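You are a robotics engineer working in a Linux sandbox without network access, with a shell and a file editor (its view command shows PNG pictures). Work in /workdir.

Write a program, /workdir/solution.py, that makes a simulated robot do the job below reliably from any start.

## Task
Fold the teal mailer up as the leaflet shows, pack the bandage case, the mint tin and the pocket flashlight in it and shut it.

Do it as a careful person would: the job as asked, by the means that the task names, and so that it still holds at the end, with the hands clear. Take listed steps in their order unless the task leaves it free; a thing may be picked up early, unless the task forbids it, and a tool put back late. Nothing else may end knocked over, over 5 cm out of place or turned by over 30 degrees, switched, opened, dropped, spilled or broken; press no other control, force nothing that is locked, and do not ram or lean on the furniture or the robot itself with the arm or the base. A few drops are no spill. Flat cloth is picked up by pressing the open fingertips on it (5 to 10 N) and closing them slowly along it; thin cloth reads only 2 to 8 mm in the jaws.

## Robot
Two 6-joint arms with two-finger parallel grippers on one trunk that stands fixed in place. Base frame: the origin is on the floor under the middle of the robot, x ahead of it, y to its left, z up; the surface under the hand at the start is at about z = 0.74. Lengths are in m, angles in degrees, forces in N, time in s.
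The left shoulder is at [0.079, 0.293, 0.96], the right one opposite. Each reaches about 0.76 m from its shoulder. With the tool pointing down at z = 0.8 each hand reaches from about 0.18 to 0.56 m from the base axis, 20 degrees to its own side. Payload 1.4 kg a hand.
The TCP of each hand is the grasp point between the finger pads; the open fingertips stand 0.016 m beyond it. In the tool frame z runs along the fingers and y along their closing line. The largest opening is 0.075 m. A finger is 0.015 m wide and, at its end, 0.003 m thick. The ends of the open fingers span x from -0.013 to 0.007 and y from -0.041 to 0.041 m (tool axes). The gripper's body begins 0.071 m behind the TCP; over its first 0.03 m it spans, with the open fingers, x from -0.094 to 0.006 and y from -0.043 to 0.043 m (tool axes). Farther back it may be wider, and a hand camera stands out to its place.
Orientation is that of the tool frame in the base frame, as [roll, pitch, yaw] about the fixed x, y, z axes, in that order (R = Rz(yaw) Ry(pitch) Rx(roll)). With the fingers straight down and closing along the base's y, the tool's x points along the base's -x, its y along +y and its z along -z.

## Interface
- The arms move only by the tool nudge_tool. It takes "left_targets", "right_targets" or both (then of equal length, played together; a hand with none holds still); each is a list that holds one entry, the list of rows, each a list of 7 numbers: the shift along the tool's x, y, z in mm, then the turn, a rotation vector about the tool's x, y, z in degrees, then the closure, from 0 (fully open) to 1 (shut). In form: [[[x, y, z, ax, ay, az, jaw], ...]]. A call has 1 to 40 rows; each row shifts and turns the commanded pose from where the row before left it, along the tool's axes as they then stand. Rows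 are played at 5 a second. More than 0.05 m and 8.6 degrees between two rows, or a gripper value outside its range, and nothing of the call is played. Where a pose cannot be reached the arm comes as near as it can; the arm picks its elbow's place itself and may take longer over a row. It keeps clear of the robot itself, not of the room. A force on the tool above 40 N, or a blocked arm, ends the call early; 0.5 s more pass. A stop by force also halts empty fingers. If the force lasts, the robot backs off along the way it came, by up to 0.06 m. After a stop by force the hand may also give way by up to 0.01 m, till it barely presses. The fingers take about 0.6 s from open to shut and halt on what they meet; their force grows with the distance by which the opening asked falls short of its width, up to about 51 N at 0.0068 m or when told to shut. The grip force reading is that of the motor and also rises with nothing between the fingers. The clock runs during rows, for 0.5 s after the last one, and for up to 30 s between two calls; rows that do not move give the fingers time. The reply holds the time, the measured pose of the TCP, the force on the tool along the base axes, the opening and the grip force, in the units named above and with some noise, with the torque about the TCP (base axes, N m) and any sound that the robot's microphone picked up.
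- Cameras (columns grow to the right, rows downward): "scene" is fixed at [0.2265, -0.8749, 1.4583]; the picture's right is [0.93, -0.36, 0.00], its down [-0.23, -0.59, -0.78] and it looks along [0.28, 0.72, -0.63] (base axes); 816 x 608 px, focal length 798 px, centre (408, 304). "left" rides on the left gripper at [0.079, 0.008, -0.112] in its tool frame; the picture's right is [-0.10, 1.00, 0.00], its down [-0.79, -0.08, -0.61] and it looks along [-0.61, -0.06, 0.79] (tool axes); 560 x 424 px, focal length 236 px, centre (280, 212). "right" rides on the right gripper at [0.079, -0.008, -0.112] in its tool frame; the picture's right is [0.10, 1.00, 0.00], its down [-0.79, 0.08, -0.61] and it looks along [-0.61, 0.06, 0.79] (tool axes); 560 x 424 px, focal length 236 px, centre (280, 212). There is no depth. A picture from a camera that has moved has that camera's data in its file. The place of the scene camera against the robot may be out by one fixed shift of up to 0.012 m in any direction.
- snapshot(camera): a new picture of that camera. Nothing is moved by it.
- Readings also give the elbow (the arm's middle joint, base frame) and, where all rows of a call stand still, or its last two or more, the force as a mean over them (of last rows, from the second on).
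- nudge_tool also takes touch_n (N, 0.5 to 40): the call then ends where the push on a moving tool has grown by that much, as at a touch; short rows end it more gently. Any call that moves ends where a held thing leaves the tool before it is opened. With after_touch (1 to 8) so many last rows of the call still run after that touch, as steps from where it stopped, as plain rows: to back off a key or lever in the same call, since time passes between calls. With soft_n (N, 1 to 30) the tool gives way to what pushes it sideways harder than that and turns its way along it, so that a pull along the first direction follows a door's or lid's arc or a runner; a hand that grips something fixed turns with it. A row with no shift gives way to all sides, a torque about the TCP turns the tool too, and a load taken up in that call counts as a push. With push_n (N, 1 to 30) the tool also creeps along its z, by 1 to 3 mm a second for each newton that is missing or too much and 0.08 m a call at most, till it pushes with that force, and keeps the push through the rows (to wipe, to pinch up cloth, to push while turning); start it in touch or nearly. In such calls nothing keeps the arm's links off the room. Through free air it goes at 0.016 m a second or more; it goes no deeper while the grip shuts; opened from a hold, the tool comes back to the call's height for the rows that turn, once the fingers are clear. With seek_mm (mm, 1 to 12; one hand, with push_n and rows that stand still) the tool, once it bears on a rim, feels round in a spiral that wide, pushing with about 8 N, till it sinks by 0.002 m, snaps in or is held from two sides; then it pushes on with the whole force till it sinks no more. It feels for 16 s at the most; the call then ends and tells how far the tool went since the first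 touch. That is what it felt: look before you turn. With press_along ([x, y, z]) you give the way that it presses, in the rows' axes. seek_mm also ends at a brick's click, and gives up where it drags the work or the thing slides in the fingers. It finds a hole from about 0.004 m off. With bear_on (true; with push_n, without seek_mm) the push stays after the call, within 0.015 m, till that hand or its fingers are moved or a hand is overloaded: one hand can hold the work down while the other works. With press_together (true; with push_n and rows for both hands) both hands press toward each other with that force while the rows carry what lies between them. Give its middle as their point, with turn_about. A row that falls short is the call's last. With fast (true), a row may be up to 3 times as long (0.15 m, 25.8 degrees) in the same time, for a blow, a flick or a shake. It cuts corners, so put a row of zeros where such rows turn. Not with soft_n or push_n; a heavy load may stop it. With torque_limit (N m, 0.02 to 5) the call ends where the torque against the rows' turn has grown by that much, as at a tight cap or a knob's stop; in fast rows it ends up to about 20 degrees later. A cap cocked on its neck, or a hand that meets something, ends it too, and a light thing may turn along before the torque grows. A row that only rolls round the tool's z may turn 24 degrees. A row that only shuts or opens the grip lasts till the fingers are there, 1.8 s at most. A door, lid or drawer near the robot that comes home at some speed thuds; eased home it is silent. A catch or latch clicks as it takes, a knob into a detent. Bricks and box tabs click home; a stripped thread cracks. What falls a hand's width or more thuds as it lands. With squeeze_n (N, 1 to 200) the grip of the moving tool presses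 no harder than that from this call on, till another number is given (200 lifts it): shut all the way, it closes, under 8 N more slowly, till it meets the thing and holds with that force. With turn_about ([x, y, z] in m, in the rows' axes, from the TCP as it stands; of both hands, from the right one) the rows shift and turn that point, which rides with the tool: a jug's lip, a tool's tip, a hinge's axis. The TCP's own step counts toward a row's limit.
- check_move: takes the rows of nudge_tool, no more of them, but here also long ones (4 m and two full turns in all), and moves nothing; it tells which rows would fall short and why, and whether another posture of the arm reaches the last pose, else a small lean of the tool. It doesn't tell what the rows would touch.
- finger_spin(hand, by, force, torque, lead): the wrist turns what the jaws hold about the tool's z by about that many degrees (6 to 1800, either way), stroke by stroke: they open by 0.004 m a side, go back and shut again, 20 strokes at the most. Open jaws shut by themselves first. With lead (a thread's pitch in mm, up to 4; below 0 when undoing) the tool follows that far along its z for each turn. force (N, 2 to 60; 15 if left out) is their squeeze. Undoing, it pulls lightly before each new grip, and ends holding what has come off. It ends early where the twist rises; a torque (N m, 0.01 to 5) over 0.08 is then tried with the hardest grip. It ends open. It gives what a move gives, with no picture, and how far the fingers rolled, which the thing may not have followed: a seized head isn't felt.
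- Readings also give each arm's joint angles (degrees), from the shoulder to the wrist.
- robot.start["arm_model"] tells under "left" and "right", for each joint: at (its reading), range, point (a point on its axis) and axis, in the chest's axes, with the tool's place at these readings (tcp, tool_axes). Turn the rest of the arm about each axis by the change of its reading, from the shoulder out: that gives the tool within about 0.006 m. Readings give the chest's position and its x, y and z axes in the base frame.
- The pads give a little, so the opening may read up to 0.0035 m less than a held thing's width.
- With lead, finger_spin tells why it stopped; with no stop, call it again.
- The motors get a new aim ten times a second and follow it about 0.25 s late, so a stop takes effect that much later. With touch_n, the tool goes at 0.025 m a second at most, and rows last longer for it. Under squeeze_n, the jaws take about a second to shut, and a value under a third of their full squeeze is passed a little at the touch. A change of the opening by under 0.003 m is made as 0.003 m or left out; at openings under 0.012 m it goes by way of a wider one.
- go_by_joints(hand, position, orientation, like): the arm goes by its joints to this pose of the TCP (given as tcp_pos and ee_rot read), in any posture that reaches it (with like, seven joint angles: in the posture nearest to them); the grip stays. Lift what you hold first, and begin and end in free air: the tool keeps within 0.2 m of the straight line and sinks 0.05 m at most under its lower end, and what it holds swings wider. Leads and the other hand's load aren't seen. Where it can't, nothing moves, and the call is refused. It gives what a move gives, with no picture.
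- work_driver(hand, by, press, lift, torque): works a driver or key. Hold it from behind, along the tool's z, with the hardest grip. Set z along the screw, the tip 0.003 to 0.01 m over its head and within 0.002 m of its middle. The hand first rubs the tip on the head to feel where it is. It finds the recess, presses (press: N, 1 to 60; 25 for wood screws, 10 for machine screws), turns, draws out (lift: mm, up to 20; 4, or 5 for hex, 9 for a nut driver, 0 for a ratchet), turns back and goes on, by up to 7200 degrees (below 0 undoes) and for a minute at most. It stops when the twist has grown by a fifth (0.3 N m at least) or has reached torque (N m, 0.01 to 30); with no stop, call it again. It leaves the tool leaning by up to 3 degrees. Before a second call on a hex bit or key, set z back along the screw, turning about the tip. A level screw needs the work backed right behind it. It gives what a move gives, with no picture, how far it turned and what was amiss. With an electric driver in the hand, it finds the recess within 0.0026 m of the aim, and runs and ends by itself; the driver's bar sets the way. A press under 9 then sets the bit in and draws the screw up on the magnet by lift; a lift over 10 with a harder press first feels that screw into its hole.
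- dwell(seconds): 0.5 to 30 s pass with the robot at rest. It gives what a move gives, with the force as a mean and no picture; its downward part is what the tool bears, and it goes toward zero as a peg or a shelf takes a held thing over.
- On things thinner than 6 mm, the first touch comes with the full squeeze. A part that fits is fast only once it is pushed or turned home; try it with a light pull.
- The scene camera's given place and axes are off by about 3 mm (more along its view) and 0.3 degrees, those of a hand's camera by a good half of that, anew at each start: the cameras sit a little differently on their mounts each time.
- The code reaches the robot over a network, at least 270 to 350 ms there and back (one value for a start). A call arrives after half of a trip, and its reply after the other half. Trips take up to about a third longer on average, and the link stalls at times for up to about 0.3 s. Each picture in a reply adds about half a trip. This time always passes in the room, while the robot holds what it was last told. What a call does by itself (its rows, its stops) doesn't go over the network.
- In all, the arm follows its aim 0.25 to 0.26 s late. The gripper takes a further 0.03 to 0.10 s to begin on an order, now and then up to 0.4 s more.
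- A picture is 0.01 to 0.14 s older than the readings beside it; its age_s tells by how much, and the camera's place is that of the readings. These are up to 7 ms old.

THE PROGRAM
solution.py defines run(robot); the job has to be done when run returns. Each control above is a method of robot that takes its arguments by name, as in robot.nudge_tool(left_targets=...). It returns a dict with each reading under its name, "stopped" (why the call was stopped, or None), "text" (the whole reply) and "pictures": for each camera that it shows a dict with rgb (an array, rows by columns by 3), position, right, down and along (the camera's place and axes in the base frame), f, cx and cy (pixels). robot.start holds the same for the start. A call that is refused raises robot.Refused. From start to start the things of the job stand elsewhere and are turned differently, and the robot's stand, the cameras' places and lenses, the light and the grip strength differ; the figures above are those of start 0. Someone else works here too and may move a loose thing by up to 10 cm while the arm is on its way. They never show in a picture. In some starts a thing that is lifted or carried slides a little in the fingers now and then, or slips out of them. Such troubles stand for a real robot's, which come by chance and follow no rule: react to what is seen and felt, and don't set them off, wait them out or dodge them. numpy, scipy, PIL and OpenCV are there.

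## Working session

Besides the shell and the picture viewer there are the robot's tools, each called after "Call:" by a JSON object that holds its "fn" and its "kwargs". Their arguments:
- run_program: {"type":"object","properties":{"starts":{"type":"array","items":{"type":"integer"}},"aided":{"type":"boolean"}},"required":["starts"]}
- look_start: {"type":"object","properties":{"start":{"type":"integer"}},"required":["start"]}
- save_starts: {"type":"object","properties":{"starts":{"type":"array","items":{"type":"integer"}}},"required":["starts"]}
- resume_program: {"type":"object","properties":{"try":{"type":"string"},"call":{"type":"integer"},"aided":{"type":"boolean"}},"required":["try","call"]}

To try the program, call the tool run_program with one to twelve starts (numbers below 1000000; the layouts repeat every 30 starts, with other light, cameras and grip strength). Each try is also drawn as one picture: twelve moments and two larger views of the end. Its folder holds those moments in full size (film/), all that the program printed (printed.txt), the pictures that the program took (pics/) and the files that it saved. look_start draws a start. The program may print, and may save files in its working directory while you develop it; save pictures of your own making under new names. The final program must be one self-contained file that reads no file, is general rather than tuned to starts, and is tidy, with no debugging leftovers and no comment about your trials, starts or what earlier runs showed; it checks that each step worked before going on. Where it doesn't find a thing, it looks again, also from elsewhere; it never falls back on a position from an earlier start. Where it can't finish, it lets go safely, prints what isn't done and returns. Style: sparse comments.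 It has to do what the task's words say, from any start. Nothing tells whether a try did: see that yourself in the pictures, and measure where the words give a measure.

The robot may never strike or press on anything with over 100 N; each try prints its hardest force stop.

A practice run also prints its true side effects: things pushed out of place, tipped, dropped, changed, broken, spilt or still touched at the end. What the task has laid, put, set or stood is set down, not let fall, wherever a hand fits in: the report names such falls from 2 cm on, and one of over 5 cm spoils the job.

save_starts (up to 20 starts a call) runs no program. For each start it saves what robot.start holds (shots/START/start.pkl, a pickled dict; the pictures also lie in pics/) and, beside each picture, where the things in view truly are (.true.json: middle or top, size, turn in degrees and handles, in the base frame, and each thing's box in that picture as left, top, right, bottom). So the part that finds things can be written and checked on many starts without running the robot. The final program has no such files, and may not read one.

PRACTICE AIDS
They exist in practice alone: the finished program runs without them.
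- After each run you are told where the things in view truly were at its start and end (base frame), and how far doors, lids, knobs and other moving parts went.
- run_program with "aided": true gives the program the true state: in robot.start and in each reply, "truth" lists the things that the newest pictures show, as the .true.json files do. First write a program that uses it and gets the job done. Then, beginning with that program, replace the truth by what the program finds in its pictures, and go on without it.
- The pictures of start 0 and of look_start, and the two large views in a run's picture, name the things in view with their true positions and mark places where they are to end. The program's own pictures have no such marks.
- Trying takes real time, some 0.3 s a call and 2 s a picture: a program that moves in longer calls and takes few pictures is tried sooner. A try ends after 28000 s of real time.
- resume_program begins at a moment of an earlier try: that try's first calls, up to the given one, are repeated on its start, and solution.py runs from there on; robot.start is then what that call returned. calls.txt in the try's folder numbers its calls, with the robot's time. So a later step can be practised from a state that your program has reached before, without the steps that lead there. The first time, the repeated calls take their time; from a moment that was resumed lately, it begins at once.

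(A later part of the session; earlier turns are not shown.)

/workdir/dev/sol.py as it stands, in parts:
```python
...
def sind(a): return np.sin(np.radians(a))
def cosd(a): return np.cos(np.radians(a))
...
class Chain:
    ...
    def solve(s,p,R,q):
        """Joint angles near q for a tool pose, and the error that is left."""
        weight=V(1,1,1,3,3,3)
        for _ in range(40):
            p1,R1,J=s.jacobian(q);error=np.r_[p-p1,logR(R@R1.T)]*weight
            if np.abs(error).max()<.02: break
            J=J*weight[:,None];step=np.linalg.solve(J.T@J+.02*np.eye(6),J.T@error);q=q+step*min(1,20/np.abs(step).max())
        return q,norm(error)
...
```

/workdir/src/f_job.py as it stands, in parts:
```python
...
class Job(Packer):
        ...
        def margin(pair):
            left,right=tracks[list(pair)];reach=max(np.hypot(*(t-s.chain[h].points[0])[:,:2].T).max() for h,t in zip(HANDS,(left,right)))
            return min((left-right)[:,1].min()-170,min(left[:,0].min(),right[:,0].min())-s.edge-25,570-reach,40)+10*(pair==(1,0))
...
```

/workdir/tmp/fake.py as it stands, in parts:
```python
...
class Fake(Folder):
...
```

```bash
cd /workdir; cat src/e_items.py src/f_job.py src/dbg.py
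```

```text
SLOTS={'mint tin':-50,'bandage case':7,'pocket flashlight':57}
FINGER=np.array([(6,0,16),(-4,2.5,16),(-25,6,-8),(6,6,-8),(-50,13,-30),(6,13,-30),(-94,21,-52),(-44,24,-60),(6,24,-60)])
BODY=np.vstack([grid((-94,-44,6),(-43,0,43),(-95,-71)),grid((-80,-10),(-32,32),(-200,-140)),grid((40,76,100),(-18,18),(-133,-109))])
def hand_points(goal):
    finger=FINGER+V(0,(1-goal.jaw)*37.5,0);return np.vstack([BODY,finger,finger*V(1,-1,1)])@goal.R.T+goal.p
def nearest(A,B): return np.linalg.norm(A[:,None]-B,axis=-1).min(initial=999)
def level(a): return V(*ray(a),0)
def item_points(item,pose): return posed(border(rectangle(ITEMS[item][1]/2,ITEMS[item][2]/2,ITEM_HEIGHT),14)[0],pose)
class Grip:
    """A hold on an item: the fingers lean along it by tilt and across it by slant; turn is from its long side."""
    def __init__(s,turn,tilt,slant=0): s.turn,s.tilt,s.slant=turn,tilt,slant
    def at(s,pose,up=0,jaw=1,press=0,slant=None):
        ahead=level(pose[2]+s.turn);slant=s.slant if slant is None else slant
        along=(ahead*sind(s.tilt)-UP*cosd(s.tilt))*cosd(slant)+np.cross(UP,ahead)*sind(slant)
        return aim(posed((0,0,up),pose)-6*ahead,along,ahead,jaw,F=-press*UP)
class Packer(Folder):
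    """Finding, moving and packing the items."""
    def leaflet_gap(s,X):
        Q=(X-posed((0,0,0),s.leaflet))@Rz(s.leaflet[2]);x,y,z=np.moveaxis(Q,-1,0)
        d=np.stack([-x,x-424,z*cosd(60)-y*sind(60),y-160])
        return (np.linalg.norm(np.maximum(d,0),axis=0)+np.minimum(d.max(0),0)).min(-1)
    def room(s,h,goal,item=None):
        """The least of a goal's margins: to the joints' limits, the robot, the table, the leaflet, the box and the items."""
        chain=s.chain[h];q=V(-heading(goal.p-chain.points[0]),25,85,65,90,0);q,error=chain.solve(goal.p,goal.R,q);P=hand_points(goal)
        card=card_points(s.angles());things=[posed(card[card[:,2]>8],s.box())]+[item_points(*other) for other in s.items.items() if other[0]!=item]
        return min(2*chain.margin(q)-20*error-4,np.minimum(np.maximum(P[:,0]-166,P[:,2]-872),P[:,0]-130).min(),P[:len(BODY),2].min()-TABLE-8,s.leaflet_gap(P)-20,nearest(P,np.vstack(things))-14)
    def hand_for(s,item): return 'left' if s.items[item][1]>s.box()[1] else 'right'
    def best_grip(s,h,item,packing):
        pose=s.items[item];turns=(0,180) if packing or ITEMS[item][1]>62 else (0,90,180,270)
        grips=[Grip(turn,tilt,slant) for turn in turns for tilt in((26,) if packing else(-25,-10,10,26,42)) for slant in(0,-12,12)]
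        def score(grip):
            room=min(s.room(h,grip.at(pose,up,0),item) for up in(0,105 if packing else 55))
            return min(room,20)-abs(grip.slant)/2-abs(grip.tilt-15)/10-grip.turn%180/30 if room>0 else -99
        score,grip=max(((score(grip),grip) for grip in grips),key=lambda pair:pair[0])
        return grip if score>-99 else None
    def spot_items(s,views,names):
        """Note where the views show the items; returns those that none shows well."""
        missing=[]
        for item in names:
            pose,score=find_item(views,item);s.log('  item',item,pose,float(score),s.item_error(item,pose))
            if score>.72: s.items[item]=pose
            else: missing.append(item)
        return missing
    def lookout(s,h,x=300,y=290,yaw=0): return Goal((x,-y*SIDE[h],TABLE+240),Rz(yaw*SIDE[h])@DOWN,1)
    def hunt(s,names):
        """Look for items from one place after another."""
        for place in((300,290,0),(330,380,25),(330,200,-35),(270,420,-20),(400,300,0),(300,130,0),(260,330,60)):
            if not names: return
            s.move({h:[s.goal(h).slack().but(UP*max(0,TABLE+200-s.goal(h).p[2])),s.lookout(h,*place)] for h in HANDS},step=45)
            names=s.spot_items(s.look(*CAMERAS),names)
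        if names: raise Trouble('cannot find the '+' or the '.join(names))
    def travel(s,h,goal,height,**options):
        now=s.goal(h).slack();top=TABLE+height
        s.move({h:[now.but(UP*max(0,top-now.tip()[2])),goal.but(UP*max(0,top-goal.tip()[2])),goal]},step=40,**options)
    def sight(s,h,item,hover):
        """Bring the hand over an item and look again until it lies where it is expected."""
        for _ in range(4):
            before=s.items[item];s.travel(h,hover(),120);views=s.look(h);pose,score=find_item(views,item);s.log('  sight',item,pose,float(score),s.item_error(item,pose))
            if score<.55: s.hunt([item]);continue
            pose[2]=before[2]+wrap(pose[2]-before[2],180);s.items[item]=pose
            if norm(pose-before)<22: return
        raise Trouble(f'cannot get a good look at the {item}')
    def pick(s,h,item,packing):
        def hover():
            s.grip=s.best_grip(h,item,packing)
            if s.grip is None: raise Trouble(f'no grip on the {item}')
            return s.grip.at(s.items[item],55,0)
        s.sight(h,item,hover);grip,pose=s.grip,s.items[item];width=ITEMS[item][1 if grip.turn%180 else 2];jaw=max(0,1-(width+26)/75)
        s.move({h:[grip.at(pose,25,jaw)]});s.settle(h,2.5);s.move({h:[grip.at(pose,6,jaw),grip.at(pose,0,jaw,2)]},step=10,hold=1);s.log('  down',grip.__dict__,s.lag(h),s.force(h))
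        if s.lag(h)[2]<-11: raise Trouble(f'a finger stands on the {item}')
        s.move({h:[grip.at(pose,0,1-width/75,1),grip.at(pose)]},hold=2,squeeze_n=22)
        s.move({h:[grip.at(pose,12),grip.at(pose,28)]},step=12);s.log('  picked',s.opening(h),s.lag(h),s.item_error(item,pose))
        if not 12<s.opening(h)<width+8: raise Trouble(f'missed the {item}')
        return grip
    def put(s,h,item,grip,pose,slant=None,floor=0):
        def P(up,jaw=1,press=0): return grip.at(pose,floor+up,jaw,press,slant)
        width=s.opening(h)
        if width<12: raise Trouble(f'lost the {item}')
        s.move({h:[P(24)]},step=20);s.settle(h,2,3);s.move({h:[P(8),P(0,press=3)]},step=8,hold=1);s.log('  put',s.lag(h),s.force(h),s.opening(h))
        if s.lag(h)[2]<-34: s.move({h:[P(105)]});raise Trouble(f'the {item} caught on something')
        jaw=1-(width+9)/75;s.move({h:[P(0,jaw,1),P(0,jaw),P(0,jaw),P(20,jaw)]},step=10);s.move({h:[P(110,jaw)]});s.items[item]=V(*pose)
    def pull(s,h,item):
        """Draw an item that is out of reach nearer with the fingertips."""
        base=s.chain[h].points[0]
        def P(up,tilt,roll,back=0,F=(0,0,0)):
            ahead=level(heading(s.items[item][:2]-base[:2]));plate=ahead*cosd(tilt)+UP*sind(tilt)
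            plate=plate*cosd(roll)+np.cross(UP,ahead)*sind(roll)
            return aim(posed((0,0,ITEM_HEIGHT+up),s.items[item])-ahead*(back+6),ahead*sind(tilt)-UP*cosd(tilt),plate,F=F)
        def stance():
            for option in grid(range(10,76,5),(0,-60,60,-90,90)):
                if min(s.room(h,P(up,*option),item) for up in(-4,30))>2: return option
            raise Trouble(f'cannot reach the {item}')
        s.sight(h,item,lambda:P(30,*stance(),back=25).but(jaw=0));option=stance();ahead=unit(V(*s.items[item][:2]-base[:2],0))
        back=np.clip(norm(s.items[item][:2]-base[:2])-430,-120,170);F=-5*UP-2.5*ahead*np.sign(back);s.log('  pull',option,back)
        s.move({h:[P(25,*option),P(12,*option)]});s.settle(h,2.5)
        s.move({h:[P(0,*option),P(0,*option,F=-5*UP),P(0,*option,5*np.sign(back),F),P(0,*option,back,F),P(0,*option,back),P(50,*option,back)]},step=12)
        s.items[item]=s.items[item]-V(*ahead[:2]*back,0)
    def free_spot(s,h,item,busy):
        spots=grid(np.arange(340,560,15),np.arange(150,545,15)*-SIDE[h],[TABLE]);out=spots-s.chain[h].points[0]
        gaps=[np.linalg.norm(spots[:,None]-busy,axis=-1).min(1)-25-ITEMS[item][1]/2,s.leaflet_gap(spots[:,None])-110,490-np.hypot(*out[:,:2].T)]
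        gaps+=[np.hypot(*(spots[:,:2]-pose[:2]).T)-100 for other,pose in s.items.items() if other!=item]
        i=(np.minimum(np.min(gaps,0),10)-np.hypot(*(spots[:,:2]-s.items[item][:2]).T)/25).argmax()
        return V(*spots[i,:2],heading(out[i]))
    def shift(s,item,busy):
        """Move an item to a free place where it is easy to pick up."""
        h=s.hand_for(item)
        if s.best_grip(h,item,False) is None: s.pull(h,item);s.sight(h,item,lambda:Grip(0,26).at((*s.items[item][:2],0),70,0));return
        grip=s.pick(h,item,False);spot=s.free_spot(h,item,busy)-V(0,0,grip.turn);s.log('  spot',spot)
        s.move({h:[grip.at(spot,30)]},step=25);s.put(h,item,grip,spot)
    def in_box(s,item): return (np.abs((s.items[item]-s.box())*V(1,1,0)@Rz(s.box()[2]))[:2]<(93,59)).all()
    def pack(s,item):
        h=s.hand_for(item);grip=s.pick(h,item,True);slant=9*np.sign(-SLOTS[item])*(abs(SLOTS[item])>30)
        def slot(x=SLOTS[item],y=2): return V(*posed((x,y,0),s.box())[:2],s.box()[2]+90-grip.turn)
        s.move({h:[grip.at(s.items[item],105),grip.at(slot(235*SIDE[h],-15),105,slant=0),grip.at(slot(y=-8),100,slant=slant)]},step=25)
        s.glance(h);s.move({h:[grip.at(slot(),80,slant=slant)]});s.put(h,item,grip,slot(),slant,CARD)
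FOOTPRINT=np.c_[np.vstack([edge[0][::3] for edge in EDGES.values()]),np.zeros(sum(len(edge[0][::3]) for edge in EDGES.values()))]
SIDE_WORK=np.array([(x*side,y,z) for side in(-1,1) for x,y,z in((245,92,0),(262,178,70),(205,178,70),(338,5,0),(355,100,70),(295,5,0),(205,92,0))])
FRONT_WORK=np.array([(35,-170,0),(35,-215,0)])
PRESS_POINTS=np.array([(140,0,0),(-140,0,0),(0,-100,0),(0,180,0),(*(125,95),0),(-125,95,0),(125,-95,0),(-125,-95,0),(120,195,0),(-120,195,0),(60,-100,0),(-60,-100,0)],float)
class Job(Packer):
    def survey(s):
        """Find the blank, the leaflet and the items."""
        s.items={};s.doubt('box',0,(420,0,0))
        for place in((300,290,0),(330,200,25),(300,380,-10)):
            s.move({h:[s.lookout(h,*place)] for h in HANDS},step=45);views=[s.view(name) for name in CAMERAS]
            if s.search(views,(260,320,180),(20,20,8)).max()<.5: continue
            s.refine(views,(30,20,12,8,5,3,3));s.show(views)
            s.leaflet,scores=seek(views,'print',leaflet_shape(),(720,-200,-90),(324,324,50),(12,12,5));s.log('leaflet',s.leaflet,scores*100)
            if scores.max()>.4: break
        else: raise Trouble('cannot find the mailer and its leaflet')
        s.edge=table_edge(views);missing=s.spot_items(views,list(ITEMS));s.locate_leaflet();s.hunt(missing)
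    def locate_leaflet(s):
        middle=posed((140,40,0),s.leaflet);h='left' if middle[1]>0 else 'right';tip=V(350,-150*SIDE[h],TABLE+230);ahead=level(heading(middle-tip))
        s.move({h:[aim(tip,ahead*.6-UP,ahead,0)]},step=45)
        fits=[seek([view],'print',leaflet_shape(),s.leaflet,(96,96,16),(8,8,4)) for view in s.look('scene',h)]
        s.leaflet=max(fits,key=lambda fit:fit[1][0])[0];s.log('leaflet',*[x for fit in fits for x in(fit[0],fit[1]*100)])
    def choose_poses(s):
        """Where the front wall is folded and where the rest: near the middle, but clear of the leaflet."""
        def best(poses,ideal,shape):
            return min(poses,key=lambda p:norm((p-ideal)*V(1,1,5))+8*max(0,26-s.leaflet_gap(posed(shape,p))))
        x=max(420,s.edge+153);s.front_pose=best(grid([x],range(0,151,10),range(-96,-73,2)),V(x,0,-90),FOOTPRINT)
        s.side_pose=best(grid(range(345,386,10),range(0,111,10),(-94,-90)),V(385,0,-90),np.vstack([FOOTPRINT,SIDE_WORK]));s.log('poses',s.edge,s.front_pose,s.side_pose)
    def route(s,start,target):
        """Poses from start to target, bowed so that the blank keeps off the leaflet and within reach."""
        shift=V(*(target-start)[:2],wrap(target[2]-start[2]));u=np.linspace(0,1,max(5,int(abs(shift[2])/7)))[:,None]
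        def cost(route):
            gaps=np.array([s.leaflet_gap(posed(FOOTPRINT,pose)) for pose in route])
            return np.sum(np.maximum(0,24-gaps)**2+np.maximum(0,abs(route[:,0]-400)-60)**2/9)/len(route)
        routes=[(start+shift*u+V(*bow,0)*np.sin(np.pi*u),norm(bow)) for bow in grid(range(-120,61,20),range(-60,121,20))]
        return min(routes,key=lambda pair:cost(pair[0])+pair[1]/8)[0]
    def press_point(s,h,tip,F=(0,0,0)):
        out=tip-s.chain[h].points[0];tilt=np.interp(norm(out[:2]),(430,570),(0,.65))
        return aim(tip,level(heading(out))*tilt+V(0,.17*SIDE[h],-1),level(20*SIDE[h]),F=F)
    def stroke(s,route):
        """Both hands press on the blank and slide it along a part of a route."""
        points=PRESS_POINTS[(PRESS_POINTS[:,1]>-60)|(s.angle('front')<10)]
        tracks=np.array([posed(points+UP*CARD,pose) for pose in route]).swapaxes(0,1)
        def margin(pair):
            left,right=tracks[list(pair)];reach=max(np.hypot(*(t-s.chain[h].points[0])[:,:2].T).max() for h,t in zip(HANDS,(left,right)))
            return min((left-right)[:,1].min()-170,min(left[:,0].min(),right[:,0].min())-s.edge-25,570-reach,40)+10*(pair==(1,0))
        pair=max(np.ndindex(len(points),len(points)),key=margin);s.log('  stroke',pair,margin(pair),route[0],route[-1]);tracks=dict(zip(HANDS,tracks[list(pair)]))
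        before=s.box();s.move({h:[s.goal(h).but(UP*max(0,TABLE+110-s.goal(h).p[2])),s.press_point(h,t[0]+UP*90)] for h,t in tracks.items()},step=45);s.look(*HANDS)
        if norm(s.box()-before)>15: return
        s.move({h:[s.press_point(h,t[0]+UP*18),s.press_point(h,t[0]),s.press_point(h,t[0],-5*UP)] for h,t in tracks.items()},step=20)
        s.move({h:[s.press_point(h,tip,3.3*v/(norm(v)+.5)-5*UP) for tip,v in zip(t,np.gradient(t,axis=0))] for h,t in tracks.items()},step=15,turn=4)
        s.log('  slid',*[s.lag(h) for h in HANDS]);s.move({h:[s.press_point(h,t[-1]+UP*up) for up in(0,20,90)] for h,t in tracks.items()},step=20)
        s.doubt('box',(10,10,4),route[-1]);s.look(*CAMERAS)
    def off(s,target): return V(*(s.box()-target)[:2],wrap(s.box()[2]-target[2]))
    def drag(s,target,tolerance=(7,9,3)):
        for _ in range(9):
            if (abs(s.off(target))<tolerance).all(): return
            route=s.route(s.box(),target);turn=abs(route[-1,2]-route[0,2])
            s.stroke(route[:int(np.ceil(len(route)/np.ceil(turn/45+.01)))])
        raise Trouble('cannot slide the blank into place')
    def busy(s):
        """Points of the table that the blank or the fingers will pass over."""
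        poses=[*s.route(s.box(),s.front_pose),*s.route(s.front_pose,s.side_pose)]
        wings=[(side*155+70*cosd(a),61+70*sind(a),0) for side in(-1,1) for a in range(0,360,30)]
        places=[posed(FOOTPRINT[::2],pose) for pose in poses]+[posed(FRONT_WORK,s.front_pose),posed(np.vstack([SIDE_WORK[SIDE_WORK[:,2]==0],wings]),s.side_pose)]
        return np.vstack(places)
    def in_the_way(s,item,busy):
        return nearest(item_points(item,s.items[item])*V(1,1,0),busy*V(1,1,0))<20 or s.best_grip(s.hand_for(item),item,True) is None
    def withdraw(s):
        """Take the load off, let go and back away along the fingers."""
        s.held={}
        for h in HANDS:
            try:
                s.resync(h,s.goal(h).jaw);now=s.goal(h);free=now.but(jaw=max(0,1-(s.opening(h)+22)/75))
                s.move({h:[now,free,free,free]})
                if now.p[2]<TABLE+200: s.move({h:[free.but(50*unit(UP-now.R[:,2]))]},step=15)
            except Trouble: continue
    def achieve(s,what,step,done,creases=(),tries=3):
        """Do a step, look at the result, and do it again until it shows."""
        for _ in range(tries):
            if done(): return
            s.check(what)
            try: step()
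            except Trouble as trouble: s.log('TROUBLE',str(trouble)[:50],s.ang());s.withdraw()
            s.park();s.views=s.look(*CAMERAS,creases=creases)
        if not done(): raise Trouble(f'could not {what}')
    def clear_table(s):
        busy=s.busy()
        for item in sorted(ITEMS,key=lambda item:s.items[item][0]):
            def step():
                try: s.shift(item,busy)
                except Trouble: s.withdraw();s.hunt([item]);raise
            s.achieve(f'move the {item} aside',step,lambda:not s.in_the_way(item,busy),tries=5)
    def fold_at(s,pose,crease,step,least,watch=()):
        def placed_step(): s.drag(pose,(9,12,4) if crease=='front' else (22,22,7));step()
        s.achieve(f'fold the {crease}',placed_step,lambda:s.angle(crease)>least,(crease,*watch))
    def pack_item(s,item):
        def step():
            try: s.pack(item)
            except Trouble: s.withdraw();s.hunt([item]);raise
        s.achieve(f'pack the {item}',step,lambda:s.in_box(item),tries=4)
    def steps(s):
        yield 'find the things',s.survey
        yield 'choose a place to work',s.choose_poses
        yield 'clear the place',s.clear_table
        yield 'place the blank',lambda:s.achieve('place the blank',lambda:s.drag(s.front_pose),lambda:(abs(s.off(s.front_pose))<(7,9,3)).all())
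        yield 'fold the front wall',lambda:s.fold_at(s.front_pose,'front',s.fold_front,72,[h+' front ear' for h in HANDS])
        yield 'shift the blank',lambda:s.achieve('shift the blank',lambda:s.drag(s.side_pose),lambda:(abs(s.off(s.side_pose))<(7,9,3)).all())
        for h in HANDS: yield f'fold the {h} front ear',lambda:s.fold_at(s.side_pose,h+' front ear',lambda:s.fold_front_ear(h),72)
        for h in HANDS: yield f'fold the {h} back ear',lambda:s.fold_at(s.side_pose,h+' back ear',lambda:s.fold_back_ear(h),72)
        for h in HANDS: yield f'curl the {h} side',lambda:s.fold_at(s.side_pose,h+' top',lambda:s.curl_side(h),10)
        yield 'close the sides',lambda:s.achieve('close the sides',s.close_sides,lambda:s.angle('left outer')>80,tries=1)
        for item in SLOTS: yield f'pack the {item}',lambda:s.pack_item(item)
        for h in HANDS: yield f'fold the {h} wing',lambda:s.achieve(f'fold the {h} wing',lambda:s.fold_wing(h),lambda:s.angle(h+' wing')>75,(h+' wing',))
        def lid(): s.press_rim('left');s.crease_tuck('right');s.check('lid');s.shut_lid('right')
        yield 'shut the lid',lambda:s.achieve('shut the lid',lid,lambda:s.angle('lid')>80,('lid','tuck'),tries=1)
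import pickle,inspect
class Debug:
    """mixin: logs, truth comparison, checkpoints"""
    T=None
    def __init__(s,robot,ck=None):
        s.calls=0;s.T={};s.fresh={};s.told={};s.said={};s.warned=-1;s.file=open('log.txt','a')
        if ck: s.__dict__.update(pickle.load(open(ck,'rb')));s.robot=robot;s.last=robot.start;s.truth(robot.start)
        else: s.truth(robot.start);super().__init__(robot)
    def truth(s,r):
        if r.get('truth') is not None: s.fresh={t['name'].replace('teal mailer ',''):t for t in r['truth']};s.T.update(s.fresh)
    def log(s,*a): print(*['('+','.join(f'{v:.0f}' for v in x.ravel())+')' if isinstance(x,np.ndarray) else float(f'{x:.3g}') if isinstance(x,float) else x for x in a],file=s.file,flush=True)
    def call(s,control,**kw):
        r=super().call(control,**kw);s.calls+=1;s.truth(r)
        if r.get('stopped'): s.log('STOP',s.calls,r['stopped'][11:75])
        for k,v in r.items():
            if 'left_tcp_pos' in r and k not in('stopped','text','time_s','truth','pictures','arm_model','taken','stops so far') and not k.startswith(('left_','right_','chest','stopped')) and 'joints allow' not in k: s.log('EXTRA',s.calls,k[:60],str(v)[:160])
        return r
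    def log_limit(s,h,q,g):
        c=s.chain[h]
        if c.margin(q)<1 and s.warned!=s.calls: s.warned=s.calls;s.log('LIMIT',s.calls,h,q,g.tip())
    def ang(s):
        ab=lambda n:''.join(w[0] for w in n.split()).upper()
        m=s.T.get('teal mailer')
        if not m: return ''
        new={ab(n):t['now'] for n,t in sorted(s.fresh.items()) if 'now' in t and abs(t['now']-s.told.get(ab(n),0))>2.5};s.told.update(new)
        e=V(m['centre'][0]*1000,m['centre'][1]*1000,m['yaw'])-s.box();e[2]=wrap(e[2])
        return "| T{:+.0f},{:+.0f},{:+.0f}".format(*e)+(f" t{m['tilt']}" if m['tilt'] else '')+''.join(f" {k}={v:.0f}" for k,v in new.items())
    def show(s,views):
        tag=inspect.stack()[2].function;ims=[]
        for v in views:
            im=np.clip(v.image*130,0,255).astype(np.uint8)
            for u in outline(v,s.from_box(v,s.x),s.angles())[2]: cv2.circle(im,tuple(np.round(u*8).astype(int).tolist()),8,(255,0,0),-1,cv2.LINE_AA,3)
            ims.append(cv2.resize(im,None,fx=424/v.h,fy=424/v.h))
        cv2.imwrite(f'v{s.calls:03d}_{tag}.png',np.hstack(ims)[...,::-1])
        ab=lambda n:''.join(w[0] for w in n.split()) if ' ' in n else n
        new={k:v for k,v in s.angles().items() if abs(v-s.said.get(k,0))>2.5};s.said.update(new)
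        s.log('look',s.calls,tag,f'{s.stray(views)*100:.1f}%',s.box(),' '.join(f'{ab(k)}={v:.0f}' for k,v in new.items()),s.ang())
    def check(s,name):
        d={k:v for k,v in s.__dict__.items() if k not in('robot','file','last')}
        pickle.dump(d,open(f'ck_{s.calls:03d}.pkl','wb'));s.log('CK',s.calls,name,f"{s.last['time_s']:.0f}s")
    def item_error(s,item,pose):
        t=s.fresh.get(item)
        if t is None or pose is None: return ''
        e=V(t['centre'][0]*1000,t['centre'][1]*1000,t['yaw'])-pose;e[2]=wrap(e[2],180)
        return 'T{:+.0f},{:+.0f},{:+.0f} z{:.0f}'.format(*e,t['centre'][2]*1000-748)+(f" tilt{t['tilt']}" if t['tilt'] else '')
```

```bash
cd /workdir; cat src/b_vis.py; cat dev/exp.py; cat tmp/rs tmp/lg tmp/build.py; cat solution.py
```

```text
ITEMS={'bandage case':(358,85,52),'mint tin':(136,60,42),'pocket flashlight':(47,76,28)}
ITEM_HEIGHT=16
def white_level(picture):
    pixels=np.asarray(picture['rgb'],float).reshape(-1,3);light=pixels.mean(1)
    plain=(light>70)&(np.ptp(pixels,axis=1)<.3*light)
    return np.median(pixels[plain],0) if plain.sum()>500 else np.full(3,135.)
class View:
    """A picture with its camera; R and p are the camera's best known pose."""
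    def __init__(s,name,picture,white):
        s.name=name;s.f=picture['f'];s.centre=V(picture['cx'],picture['cy'])-.5
        s.p=s.p0=np.array(picture['position'])*1000
        s.R=s.R0=Rotation.from_matrix(np.stack([picture['right'],picture['down'],picture['along']],1)).as_matrix()
        s.image=(np.asarray(picture['rgb'])/white).astype(np.float32);r,g,b=np.moveaxis(s.image,2,0)
        s.light=s.image.mean(2);s.chroma=(g+b)/2-r;s.h,s.w=s.light.shape
        s.teal=2*(np.minimum(g,b)-r-np.maximum(0,g-b-.05))/(g+b+.15)
        s.clear=np.clip((s.light-.4)/.25,0,1);s.maps={}
    def project(s,X,pose=None):
        R,p=pose or (s.R,s.p);Y=(X-p)@R
        return Y[...,:2]/np.maximum(Y[...,2:],1e-3)*s.f+s.centre,Y[...,2]
    def ground(s,pixel,height):
        d=s.R@V(*(pixel-s.centre)/s.f,1);return s.p+d*(TABLE+height-s.p[2])/min(d[2],-1e-3)
    def blobs(s,item):
        hue,saturation,value=np.moveaxis(cv2.cvtColor(cv2.GaussianBlur(s.image,(0,0),.6),cv2.COLOR_RGB2HSV),2,0)
        mask=np.uint8((abs(wrap(hue-ITEMS[item][0]))<16)&(saturation>.33)&(value>.25))
        mask=cv2.morphologyEx(mask,cv2.MORPH_CLOSE,np.ones((5,5),np.uint8))
        return [cv2.convexHull(c) for c in cv2.findContours(mask,cv2.RETR_EXTERNAL,cv2.CHAIN_APPROX_NONE)[0] if cv2.contourArea(c)>30]
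    def evidence(s,kind):
        """Per pixel: 1 where the kind's colour shows, -1 where it doesn't, 0 where the dark robot may hide it."""
        if kind not in s.maps:
            if kind in ITEMS:
                shows=np.zeros((s.h,s.w),np.float32)
                for hull in s.blobs(kind): cv2.fillConvexPoly(shows,hull,1)
            else: shows=np.clip((s.teal-{'card':.16,'print':.06}[kind])/.14,0,1)
            s.maps[kind]=np.pad(cv2.GaussianBlur(shows-(1-shows)*s.clear,(0,0),1.2),1)
        return s.maps[kind]
    def sample(s,kind,X):
        pixel=np.clip(s.project(X)[0]+1,0,(s.w+1,s.h+1)).astype(np.float32)
        return cv2.remap(s.evidence(kind),pixel,None,cv2.INTER_LINEAR)
def seek(views,kind,shape,centre,span,step,rounds=3,pull=0):
    """The pose on the table at which a shape's weighted points fit the views best, and the score per view."""
    points,weights=shape;best,span,step=V(*centre),V(*span),V(*step)
    for _ in range(rounds):
        xs,ys,yaws=(b+np.arange(-round(r/d),round(r/d)+1)*d for b,r,d in zip(best,span,step))
        shifts=grid(xs,ys,[0]);away=pull*np.hypot(*(shifts[:,:2]-centre[:2]).T);top=-np.inf
        for yaw in yaws:
            X=posed(points,(0,0,yaw))+shifts[:,None];scores=np.array([v.sample(kind,X)@weights for v in views])
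            total=scores.sum(0)-away-2*pull*abs(yaw-centre[2]);i=total.argmax()
            if total[i]>top: top,best,each=total[i],V(*shifts[i,:2],yaw),scores[:,i]
        span,step=step,step/3
    return best,each
def weighted(inside,outside=()):
    weights=[np.full(len(part),sign/len(part)) for part,sign in((inside,1),(outside,-1)) if len(part)]
    return np.vstack([inside,*outside]),np.concatenate(weights)/len(weights)
def item_shape(item):
    _,length,width=ITEMS[item]
    rims=[border(rectangle(length/2-d,width/2-d,z),8)[0] for d,z in((1.5,1),(1.5,ITEM_HEIGHT-1),(8,8))]
    return weighted(np.vstack(rims),border(rectangle(length/2+20,width/2+20,8),14)[0])
def find_item(views,item):
    """The item's pose and a score up to 1, from the view that shows it best."""
    found=None,0
    for view in views:
        for hull in sorted(view.blobs(item),key=cv2.contourArea)[-4:]:
            p=view.ground(hull[:,0].mean(0),10)
            if not(100<p[0]<900 and abs(p[1])<750): continue
            pose,score=seek([view],item,item_shape(item),(*p[:2],0),(30,30,90),(3,3,6),2)
            if score[0]>found[1]: found=pose,score[0]
    return found
def on_leaflet(u,v):
    """Points of the leaning leaflet; its frame starts at the left foot, X along the foot."""
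    P=grid(u,v);return np.c_[P[:,0],P[:,1]*cosd(60),P[:,1]*sind(60)]
def leaflet_shape():
    drawn=[on_leaflet((85,108,131),(33,48,63)),on_leaflet((260,285,310,335,363),(13,41,70)),on_leaflet((58,160,262),(130,150)),on_leaflet((60,160,262,365),(225,))]
    plain=[on_leaflet((15,40,180,205,240,383,408),(15,45,75)),on_leaflet((265,310,355),(88,)),on_leaflet((110,212,340,390),(120,160))]
    return weighted(np.vstack(drawn),np.vstack(plain))
def silhouette(view,pose,angles,scale):
    """Mask of the card as a camera at pose, in the box's frame, sees it, and each panel's seen face."""
    R,p=pose;mask=np.zeros((round(view.h*scale),round(view.w*scale)),np.uint8);faces={}
    for name,(Q,t) in frames(angles).items():
        z=CARD*((p-t)@Q[:,2]>CARD/2);corners=PANELS[name][3]
        Y=(np.c_[corners,np.full(len(corners),z)]@Q.T+t-p)@R;kept=[]
        for a,b in zip(Y,np.roll(Y,-1,0)):
            if a[2]>=15: kept.append(a)
            if (a[2]>=15)!=(b[2]>=15): kept.append(a+(b-a)*(15-a[2])/(b[2]-a[2]))
        if len(kept)>2:
            Y=np.array(kept);pixels=(Y[:,:2]/Y[:,2:]*view.f+view.centre+.5)*scale-.5
            cv2.fillPoly(mask,[np.round(pixels*8).astype(np.int32)],1,shift=3);faces[name]=Q,t,z
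    return mask,faces
def outline(view,pose,angles):
    """Along the card's silhouette: panel names, points of the flat blank, pixels and outward normals."""
    mask,faces=silhouette(view,pose,angles,2);parts=[(np.zeros(0,str),np.zeros((0,3)),np.zeros((0,2)),np.zeros((0,2)))]
    for name,(Q,t,z) in faces.items():
        points,tangents=EDGES[name];flat=np.c_[points,np.full(len(points),z)];X=flat@Q.T+t
        pixels,depth=view.project(X,pose);along=view.project(X+tangents@Q.T[:2],pose)[0]-pixels
        normals=along[:,::-1]*V(-1,1)/(np.hypot(*along.T)[:,None]+1e-9)*(1 if z else -1)
        keep=(depth>25)&(pixels>3).all(1)&(pixels<(view.w-4,view.h-4)).all(1)
        for gap in(1.5,3):
            at=np.round(np.clip((pixels+gap*normals)*2+.5,0,V(*mask.shape[::-1])-1)).astype(int);keep&=mask[at[:,1],at[:,0]]==0
        parts.append((np.full(keep.sum(),name),flat[keep],pixels[keep],normals[keep]))
    return [np.concatenate(column) for column in zip(*parts)]
def find_edges(view,pixels,normals,radius):
    """Offsets along the normals to the nearest step from card to background, and where there is one."""
    ds=.5 if radius<8 else 1;offsets=np.arange(-radius-3,radius+3.01,ds);k,j,n=int(3/ds),int(1/ds),len(offsets)
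    line=pixels[:,None]+offsets[None,:,None]*normals[:,None]
    teal,chroma,light=(map_coordinates(a,[line[...,1],line[...,0]],order=1,mode='nearest') for a in(view.teal,view.chroma,view.light))
    drop=chroma[:,k-j:n-k-j]-chroma[:,k+j:n-k+j];offsets=offsets[k:-k]
    edge=(teal[:,:-2*k]>.25)&(teal[:,2*k:]<.17)&(light[:,2*k:]>.65*light[:,:-2*k])&(drop>.06)
    edge[:,1:]&=drop[:,1:]>=drop[:,:-1];edge[:,:-1]&=drop[:,:-1]>=drop[:,1:];edge[:,[0,-1]]=False
    rows=np.arange(len(pixels));i=np.where(edge,abs(offsets),1e9).argmin(1);found=edge[rows,i];i=np.clip(i,1,len(offsets)-2)
    a,b,c=drop[rows,i-1],drop[rows,i],drop[rows,i+1]
    return offsets[i]+ds*np.clip(.5*(a-c)/np.minimum(a-2*b+c,-1e-6),-1,1),found
def table_edge(views,xs=np.arange(226,340,2.)):
    """The x of the table's near edge: the last straight step in colour across the views, if they show one."""
    X=grid(np.arange(-450,451,6.),xs,[TABLE])[:,[1,0,2]].reshape(-1,len(xs),3);steps=[]
    for view in views:
        pixels=view.project(X)[0].astype(np.float32)
        colour,teal=(cv2.remap(cv2.GaussianBlur(a,(0,0),1),pixels,None,cv2.INTER_LINEAR) for a in(view.image,view.teal))
        plain=(colour.mean(2)>.6)&(np.ptp(colour,axis=2)<.15);usable=plain[:,6:]&(abs(teal[:,:-6])<.3)&(colour[:,:-6].mean(2)>0)
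        change=np.abs(colour[:,6:]-colour[:,:-6]).max(2)+2*np.abs(np.diff(colour[:,6:]-colour[:,:-6],axis=2)).max(2)
        steps.append(np.where(usable,change>.09,np.nan))
    steps=np.concatenate(steps);share=np.nansum(steps,0)/(np.isfinite(steps).sum(0)+15)
    return xs[np.flatnonzero(share>.55).max(initial=0)]+2
from sol import *
def fw(s): return f"{s.fresh.get('front wall',{}).get('now',-99):.0f}"
def trialA(s,press,push,tilt=.22):
    flap=Flap(s,'right',(35,-61.5),(0,-1),70.5,90,(-.3,0,0),3.5);h='right';L=70.5
    def P(*a,**k): return flap.at(*a,tilt=tilt,**k)
    def on_edge(a): return P(*(ray(a)*(L-2)-V(0,1)),ray(a+90)*4*min(a/12,1)-ray(a)*push)
    s.move({h:[P(L+8,12)]});s.glance(h);s.move({h:[P(L+7,5)]});s.settle(h,2.5)
    s.work(h,[P(L+7,0),P(L+7,0,(0,-press)),P(L+7,0,(0,-press)),P(L,0,(-push,-press)),P(L,0,(-push,-3))],step=4,hold=1);a=V(*flap.finger())-(L,0);f=s.force(h)
    s.work(h,[on_edge(a) for a in(0,2,4,6,9)],step=50,hold=1);s.log('A',press,push,tilt,a,f,V(*flap.finger())-(L,0),'FW',fw(s))
    s.work(h,[on_edge(2),s.goal(h).slack().but(UP*-8),P(L+12,12)]);s.doubt('box',(3,3,1.5))
def trialB(s,top,squeeze=8,press=14,skew=0,X=0,edge=62):
    h='right'
    def P(a,up=0,jaw=0,F=0,share=0):
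        g=s.at(h,(X,-61.5-edge-5+75,CARD+up),(-np.tan(np.radians(skew*min(1,.3+a/30))),-sind(a-2),-cosd(a-2)),(-1,0,0),0,(0,1,0),F=-F*UP)
        return Goal(g.p,g.R,jaw,g.F,g.point*V(1,1-2*share,1))
    s.move({h:[P(0,60),P(0,14)]});s.glance(h);s.move({h:[P(0,6)]});s.settle(h,1.5,3)
    s.move({h:[P(0),P(0,F=4,share=.5),P(0,F=press,share=.25)]},step=4,hold=1);t=s.tip_in_box(h)
    s.move({h:[P(0,jaw=.3,F=press,share=.2)]},hold=6,squeeze_n=squeeze);o=s.opening(h);gf=s.last[h+'_gripper_force']
    s.move({h:[P(a,jaw=.3,F=press,share=-.25*min(1,a/10)) for a in np.arange(0,top+1,3)]},hold=1);s.log('B',top,squeeze,press,t,o,gf,s.opening(h),'FW',fw(s),s.ang())
    s.move({h:[P(top*.3,jaw=.3,F=press/2),P(top*.3,jaw=0,F=2),P(top*.3,jaw=0),P(top*.3,40)]},squeeze_n=50);s.doubt('box',(3,3,1.5))
def tests(s):
    for k in((9,8,14),(9,6,12),(9,12,18),(9,8,14,25)):
        try: trialB(s,*k)
        except Trouble as e: s.log('T',e);s.withdraw()
    s.park();s.look(*CAMERAS);s.hold('left',0,37,18,plate=55,inward=36,forward=-12)
    for k in((5,9),(8,9),(8,11),(8,7),(8,9,.1),(8,9,.4),(5,9)):
        try: trialA(s,*k)
        except Trouble as e: s.log('T',e);break
#!/bin/bash
# rs run call first [last]  -> solution.py that resumes; rs alone -> whole run
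cd /workdir; python3 tmp/build.py
if [ -z "$1" ]; then a="Dev(robot).go()"; else d=$(ls -d /workdir/runs/$1_*); a="Dev(robot,'$d/ck_$(printf %03d $2).pkl').go('$3'${4:+,'$4'})"; fi
printf "import sys; sys.path.insert(0,'/workdir/dev')\nfrom sol import *\ndef run(robot): $a\n" > solution.py
#!/bin/bash
d=$(ls -d /workdir/runs/${2:-}*|tail -1); cat $d/log.txt | cut -c1-260 | sed -E '/settle/d' | sed -E "$1"
import glob,sys
src=''.join(open(f).read() for f in sorted(glob.glob('/workdir/src/?_*.py')))
open('/workdir/dev/sol.py','w').write(src+open('/workdir/src/dbg.py').read()+'''
class Dev(Debug,Job):
    def go(s,first=None,last=None):
        import traceback,time
        try:
            for name,step in s.steps():
                if first and first not in name: continue
                first=None;s.log('==',name,s.calls,f'cpu{time.process_time():.0f}');step()
                if last and last in name: break
            s.log('END',s.calls,s.ang())
        except Trouble as e: s.log('GAVE UP',e,s.ang())
        except Exception: s.log(traceback.format_exc()[-900:])
''')
import sys; sys.path.insert(0,'/workdir/dev')
from exp import *
def run(robot): tests(Dev(robot,'/workdir/runs/060_start31/ck_083.pkl'))
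```

View /workdir/start0/pics/000_scene.png

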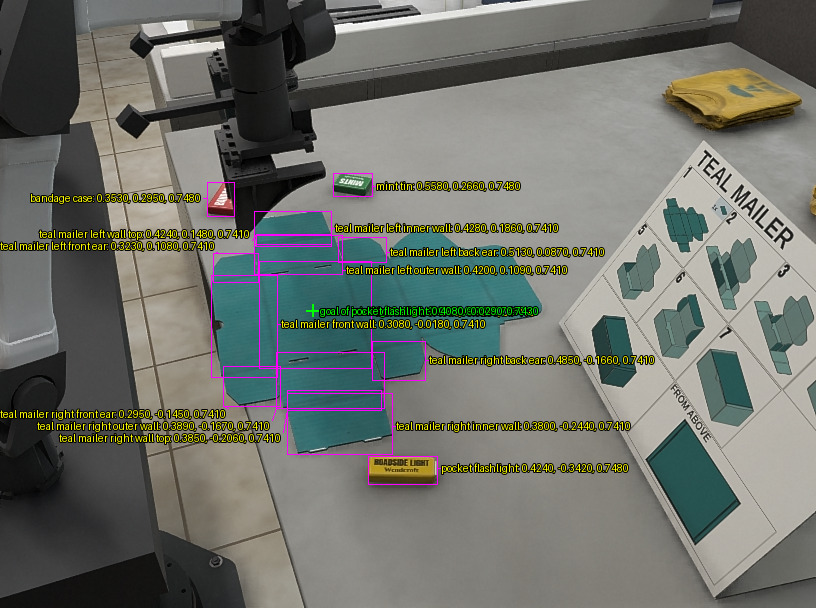

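```bash
cd /workdir; cat tmp/fake.py; cat tmp/t2.py | head -40; python3 - <<'E'
import pickle
st=pickle.load(open('shots/0/start.pkl','rb'))
print(st['arm_model']['right']['range'], st['arm_model']['left']['range'])
E
```

```text
import pickle,sys
for f in('a_geo','b_vis','c_bot','d_fold'): exec(open(f'/workdir/src/{f}.py').read())
class Rb: start=pickle.load(open('/workdir/shots/0/start.pkl','rb'))
class Fake(Folder):
    rec=None;stage=''
    def log(s,*a): pass
    ang=check=log_limit=log
    def look(s,*a,**k): pass
    def move(s,ways,step=30,turn=7,hold=0,**k):
        for h,p in s.plan(ways,step,turn).items():
            s.cmd[h]=p[-1];s.rec+=[(s.stage,h,c) for c in p[1:]]
        s.clicks=2
    def true(s,h): return (s.goal(h).p,s.goal(h).R) if h in s.cmd else Folder.true(s,h)
    def opening(s,h): return 9
def record(pose):
    s=Fake(Rb);s.rec=[];s.x[AT['box']]=pose;s.park();s.rec=[]
    def go(n,f,*a): s.stage=n;f(*a);s.park()
    go('front',s.fold_front)
    for h in HANDS: go('fear'+h[0],s.fold_front_ear,h)
    for h in HANDS: go('bear'+h[0],s.fold_back_ear,h)
    for h in HANDS: go('curl'+h[0],s.curl_side,h)
    go('sides',s.close_sides)
    return s
def handpts(jaw):
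    F=[(x,(1-jaw)*37.5+t,z) for x,z,t in((6,16,2.5),(-4,16,2.5),(-25,-8,6),(6,-8,6),(-50,-30,13),(6,-30,13),(-94,-52,21),(6,-60,24))];F=np.array(F)
    return np.vstack([F,F*[1,-1,1],grid((-94,6),(-43,43),(-95,-71)),grid((-80,-10),(-32,32),(-200,-140)),grid((76,100),(-18,18),(-133,-109))])
import sys,pickle,json,glob,os,time;sys.path.insert(0,'/workdir/dev');os.chdir('/workdir/tmp')
from sol import *
L=pickle.load(open('leaf.pkl','rb'))
for k in range(30):
    class Rb: start=pickle.load(open(f'../shots/{k}/start.pkl','rb'))
    Tr={}
    for f in glob.glob(f'../shots/{k}/pics/*.true.json'): Tr.update({t['name']:t for t in json.load(open(f))['things']})
    tr=lambda n:V(Tr[n]['centre'][0]*1000,Tr[n]['centre'][1]*1000,Tr[n]['yaw'])
    s=Dev(Rb);s.x[AT['box']]=tr('teal mailer');s.leaflet=L[k];s.items={n:tr(n) for n in ITEMS};t=time.time()
    s.choose_poses();r=s.route(s.box(),s.front_pose);gap=min(s.leaflet_gap(posed(FOOTPRINT,p)) for p in r[1:]);busy=s.busy()
    out=f'{k} A{s.front_pose.round()} B{s.side_pose.round()} g{gap:.0f},{s.leaflet_gap(posed(np.vstack([FOOTPRINT,SIDE_WORK]),s.side_pose)):.0f}'
    for it in sorted(ITEMS,key=lambda item:s.items[item][0]):
        h=s.hand_for(it)
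        if s.in_the_way(it,busy):
            g=s.best_grip(h,it,False);sp=s.free_spot(h,it,busy);out+=f' | {it[0]} '+('PULL' if g is None else f'{g.turn%180},{g.tilt},{g.slant}')+f' {sp[:2]}';s.items[it]=sp
            if s.in_the_way(it,busy): out+=' STILL'
    print(out.replace('.',''),f'{time.time()-t:.0f}s' if k==0 else '')
[[-148.0, 173.0], [-88.0, 118.0], [0.0, 0.0], [2.0, 175.0], [-88.0, 88.0], [2.0, 178.0], [-118.0, 118.0]] [[-148.0, 173.0], [-88.0, 118.0], [0.0, 0.0], [2.0, 175.0], [-88.0, 88.0], [2.0, 178.0], [-118.0, 118.0]]
```

```bash
cd /workdir; cat > tmp/t5.py <<'E'
exec(open('/workdir/tmp/fake.py').read())
np.set_printoptions(suppress=True,linewidth=200)
s=Fake(Rb);s.rec=[]
for pose in((420,0,-90),(420,70,-94),(435,0,-90),(420,140,-80),(470,0,-90),(385,0,-90)):
    s.x[AT['box']]=pose
    for h in HANDS:
      for px in(-1,1):
        out=f'{pose} {h[0]} plate{px}'
        for skew in(0,20,40,-20):
            q=V(-30,25,85,65,90,0);best=-1
            for a in range(0,91,3):
                g=s.at(h,(0,-53.5,CARD),(-np.tan(np.radians(skew*min(1,a/30))),-sind(a-2),-cosd(a-2)),(px,0,0),0,(0,1,0))
                q,e=s.chain[h].solve(g.p,g.R,q)
                if e>1 or s.chain[h].margin(q)<6: break
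                best=a
            out+=f' | sk{skew}: {best} {q.round()[3:]}'
        print(out)
E
python3 tmp/t5.py
```

```text
(420, 0, -90) l plate-1 | sk0: 27 [ 88.  71. -50.] | sk20: 39 [ 84.  51. -56.] | sk40: 54 [ 87.  31. -59.] | sk-20: 15 [ 84.  86. -42.]
(420, 0, -90) l plate1 | sk0: -1 [ 32.  91. 134.] | sk20: -1 [ 32.  91. 134.] | sk40: -1 [ 32.  91. 134.] | sk-20: -1 [ 32.  91. 134.]
(420, 0, -90) r plate-1 | sk0: 27 [ 88.  71. -50.] | sk20: 39 [ 84.  51. -56.] | sk40: 54 [ 87.  31. -59.] | sk-20: 15 [ 84.  86. -42.]
(420, 0, -90) r plate1 | sk0: -1 [ 32.  91. 134.] | sk20: -1 [ 32.  91. 134.] | sk40: -1 [ 32.  91. 134.] | sk-20: -1 [ 32.  91. 134.]
(420, 70, -94) l plate-1 | sk0: 33 [ 87.  73. -62.] | sk20: 39 [ 82.  56. -68.] | sk40: 48 [ 85.  39. -73.] | sk-20: 24 [ 87.  89. -54.]
(420, 70, -94) l plate1 | sk0: -1 [ 25.  91. 120.] | sk20: -1 [ 25.  91. 120.] | sk40: -1 [ 25.  91. 120.] | sk-20: -1 [ 25.  91. 120.]
(420, 70, -94) r plate-1 | sk0: 15 [ 91.  77. -35.] | sk20: 36 [ 86.  50. -41.] | sk40: 60 [ 92.  23. -41.] | sk-20: 6 [ 88.  87. -31.]
(420, 70, -94) r plate1 | sk0: -1 [ 41.  92. 146.] | sk20: -1 [ 41.  92. 146.] | sk40: -1 [ 41.  92. 146.] | sk-20: -1 [ 41.  92. 146.]
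(435, 0, -90) l plate-1 | sk0: 24 [ 87.  73. -49.] | sk20: 36 [ 83.  53. -55.] | sk40: 51 [ 86.  32. -59.] | sk-20: 15 [ 90.  86. -43.]
(435, 0, -90) l plate1 | sk0: -1 [ 33.  91. 133.] | sk20: -1 [ 33.  91. 133.] | sk40: -1 [ 33.  91. 133.] | sk-20: -1 [ 33.  91. 133.]
(435, 0, -90) r plate-1 | sk0: 24 [ 87.  73. -49.] | sk20: 36 [ 82.  53. -55.] | sk40: 51 [ 86.  32. -59.] | sk-20: 15 [ 90.  86. -43.]
(435, 0, -90) r plate1 | sk0: -1 [ 33.  91. 133.] | sk20: -1 [ 33.  91. 133.] | sk40: -1 [ 33.  91. 133.] | sk-20: -1 [ 33.  91. 133.]
(420, 140, -80) l plate-1 | sk0: 39 [ 86.  68. -61.] | sk20: 48 [ 86.  51. -67.] | sk40: 57 [ 86.  35. -72.] | sk-20: 27 [ 85.  85. -50.]
(420, 140, -80) l plate1 | sk0: -1 [ 22.  91. 127.] | sk20: -1 [ 22.  91. 127.] | sk40: -1 [ 22.  91. 127.] | sk-20: -1 [ 22.  91. 127.]
(420, 140, -80) r plate-1 | sk0: 0 [ 81.  89. -40.] | sk20: 6 [ 81.  81. -42.] | sk40: 39 [ 87.  36. -45.] | sk-20: 0 [ 75.  91. -39.]
(420, 140, -80) r plate1 | sk0: -1 [ 49.  91. 134.] | sk20: -1 [ 49.  91. 134.] | sk40: -1 [ 49.  91. 134.] | sk-20: -1 [ 49.  91. 134.]
(470, 0, -90) l plate-1 | sk0: 18 [ 88.  77. -49.] | sk20: 30 [ 82.  56. -55.] | sk40: 45 [ 88.  35. -59.] | sk-20: 12 [ 96.  88. -45.]
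(470, 0, -90) l plate1 | sk0: -1 [ 37.  91. 129.] | sk20: -1 [ 37.  91. 129.] | sk40: -1 [ 37.  91. 129.] | sk-20: -1 [ 37.  91. 129.]
(470, 0, -90) r plate-1 | sk0: 18 [ 88.  77. -49.] | sk20: 30 [ 82.  56. -55.] | sk40: 45 [ 88.  35. -59.] | sk-20: 12 [ 96.  88. -45.]
(470, 0, -90) r plate1 | sk0: -1 [ 37.  91. 129.] | sk20: -1 [ 37.  91. 129.] | sk40: -1 [ 37.  91. 129.] | sk-20: -1 [ 37.  91. 129.]
(385, 0, -90) l plate-1 | sk0: 30 [ 83.  68. -49.] | sk20: 45 [ 84.  47. -56.] | sk40: 60 [ 87.  28. -60.] | sk-20: 18 [ 83.  84. -40.]
(385, 0, -90) l plate1 | sk0: -1 [ 29.  91. 138.] | sk20: -1 [ 29.  91. 138.] | sk40: -1 [ 29.  91. 138.] | sk-20: -1 [ 29.  91. 138.]
(385, 0, -90) r plate-1 | sk0: 30 [ 83.  68. -49.] | sk20: 45 [ 84.  47. -56.] | sk40: 60 [ 87.  28. -60.] | sk-20: 18 [ 83.  84. -40.]
(385, 0, -90) r plate1 | sk0: -1 [ 29.  91. 138.] | sk20: -1 [ 29.  91. 138.] | sk40: -1 [ 29.  91. 138.] | sk-20: -1 [ 29.  91. 138.]
```

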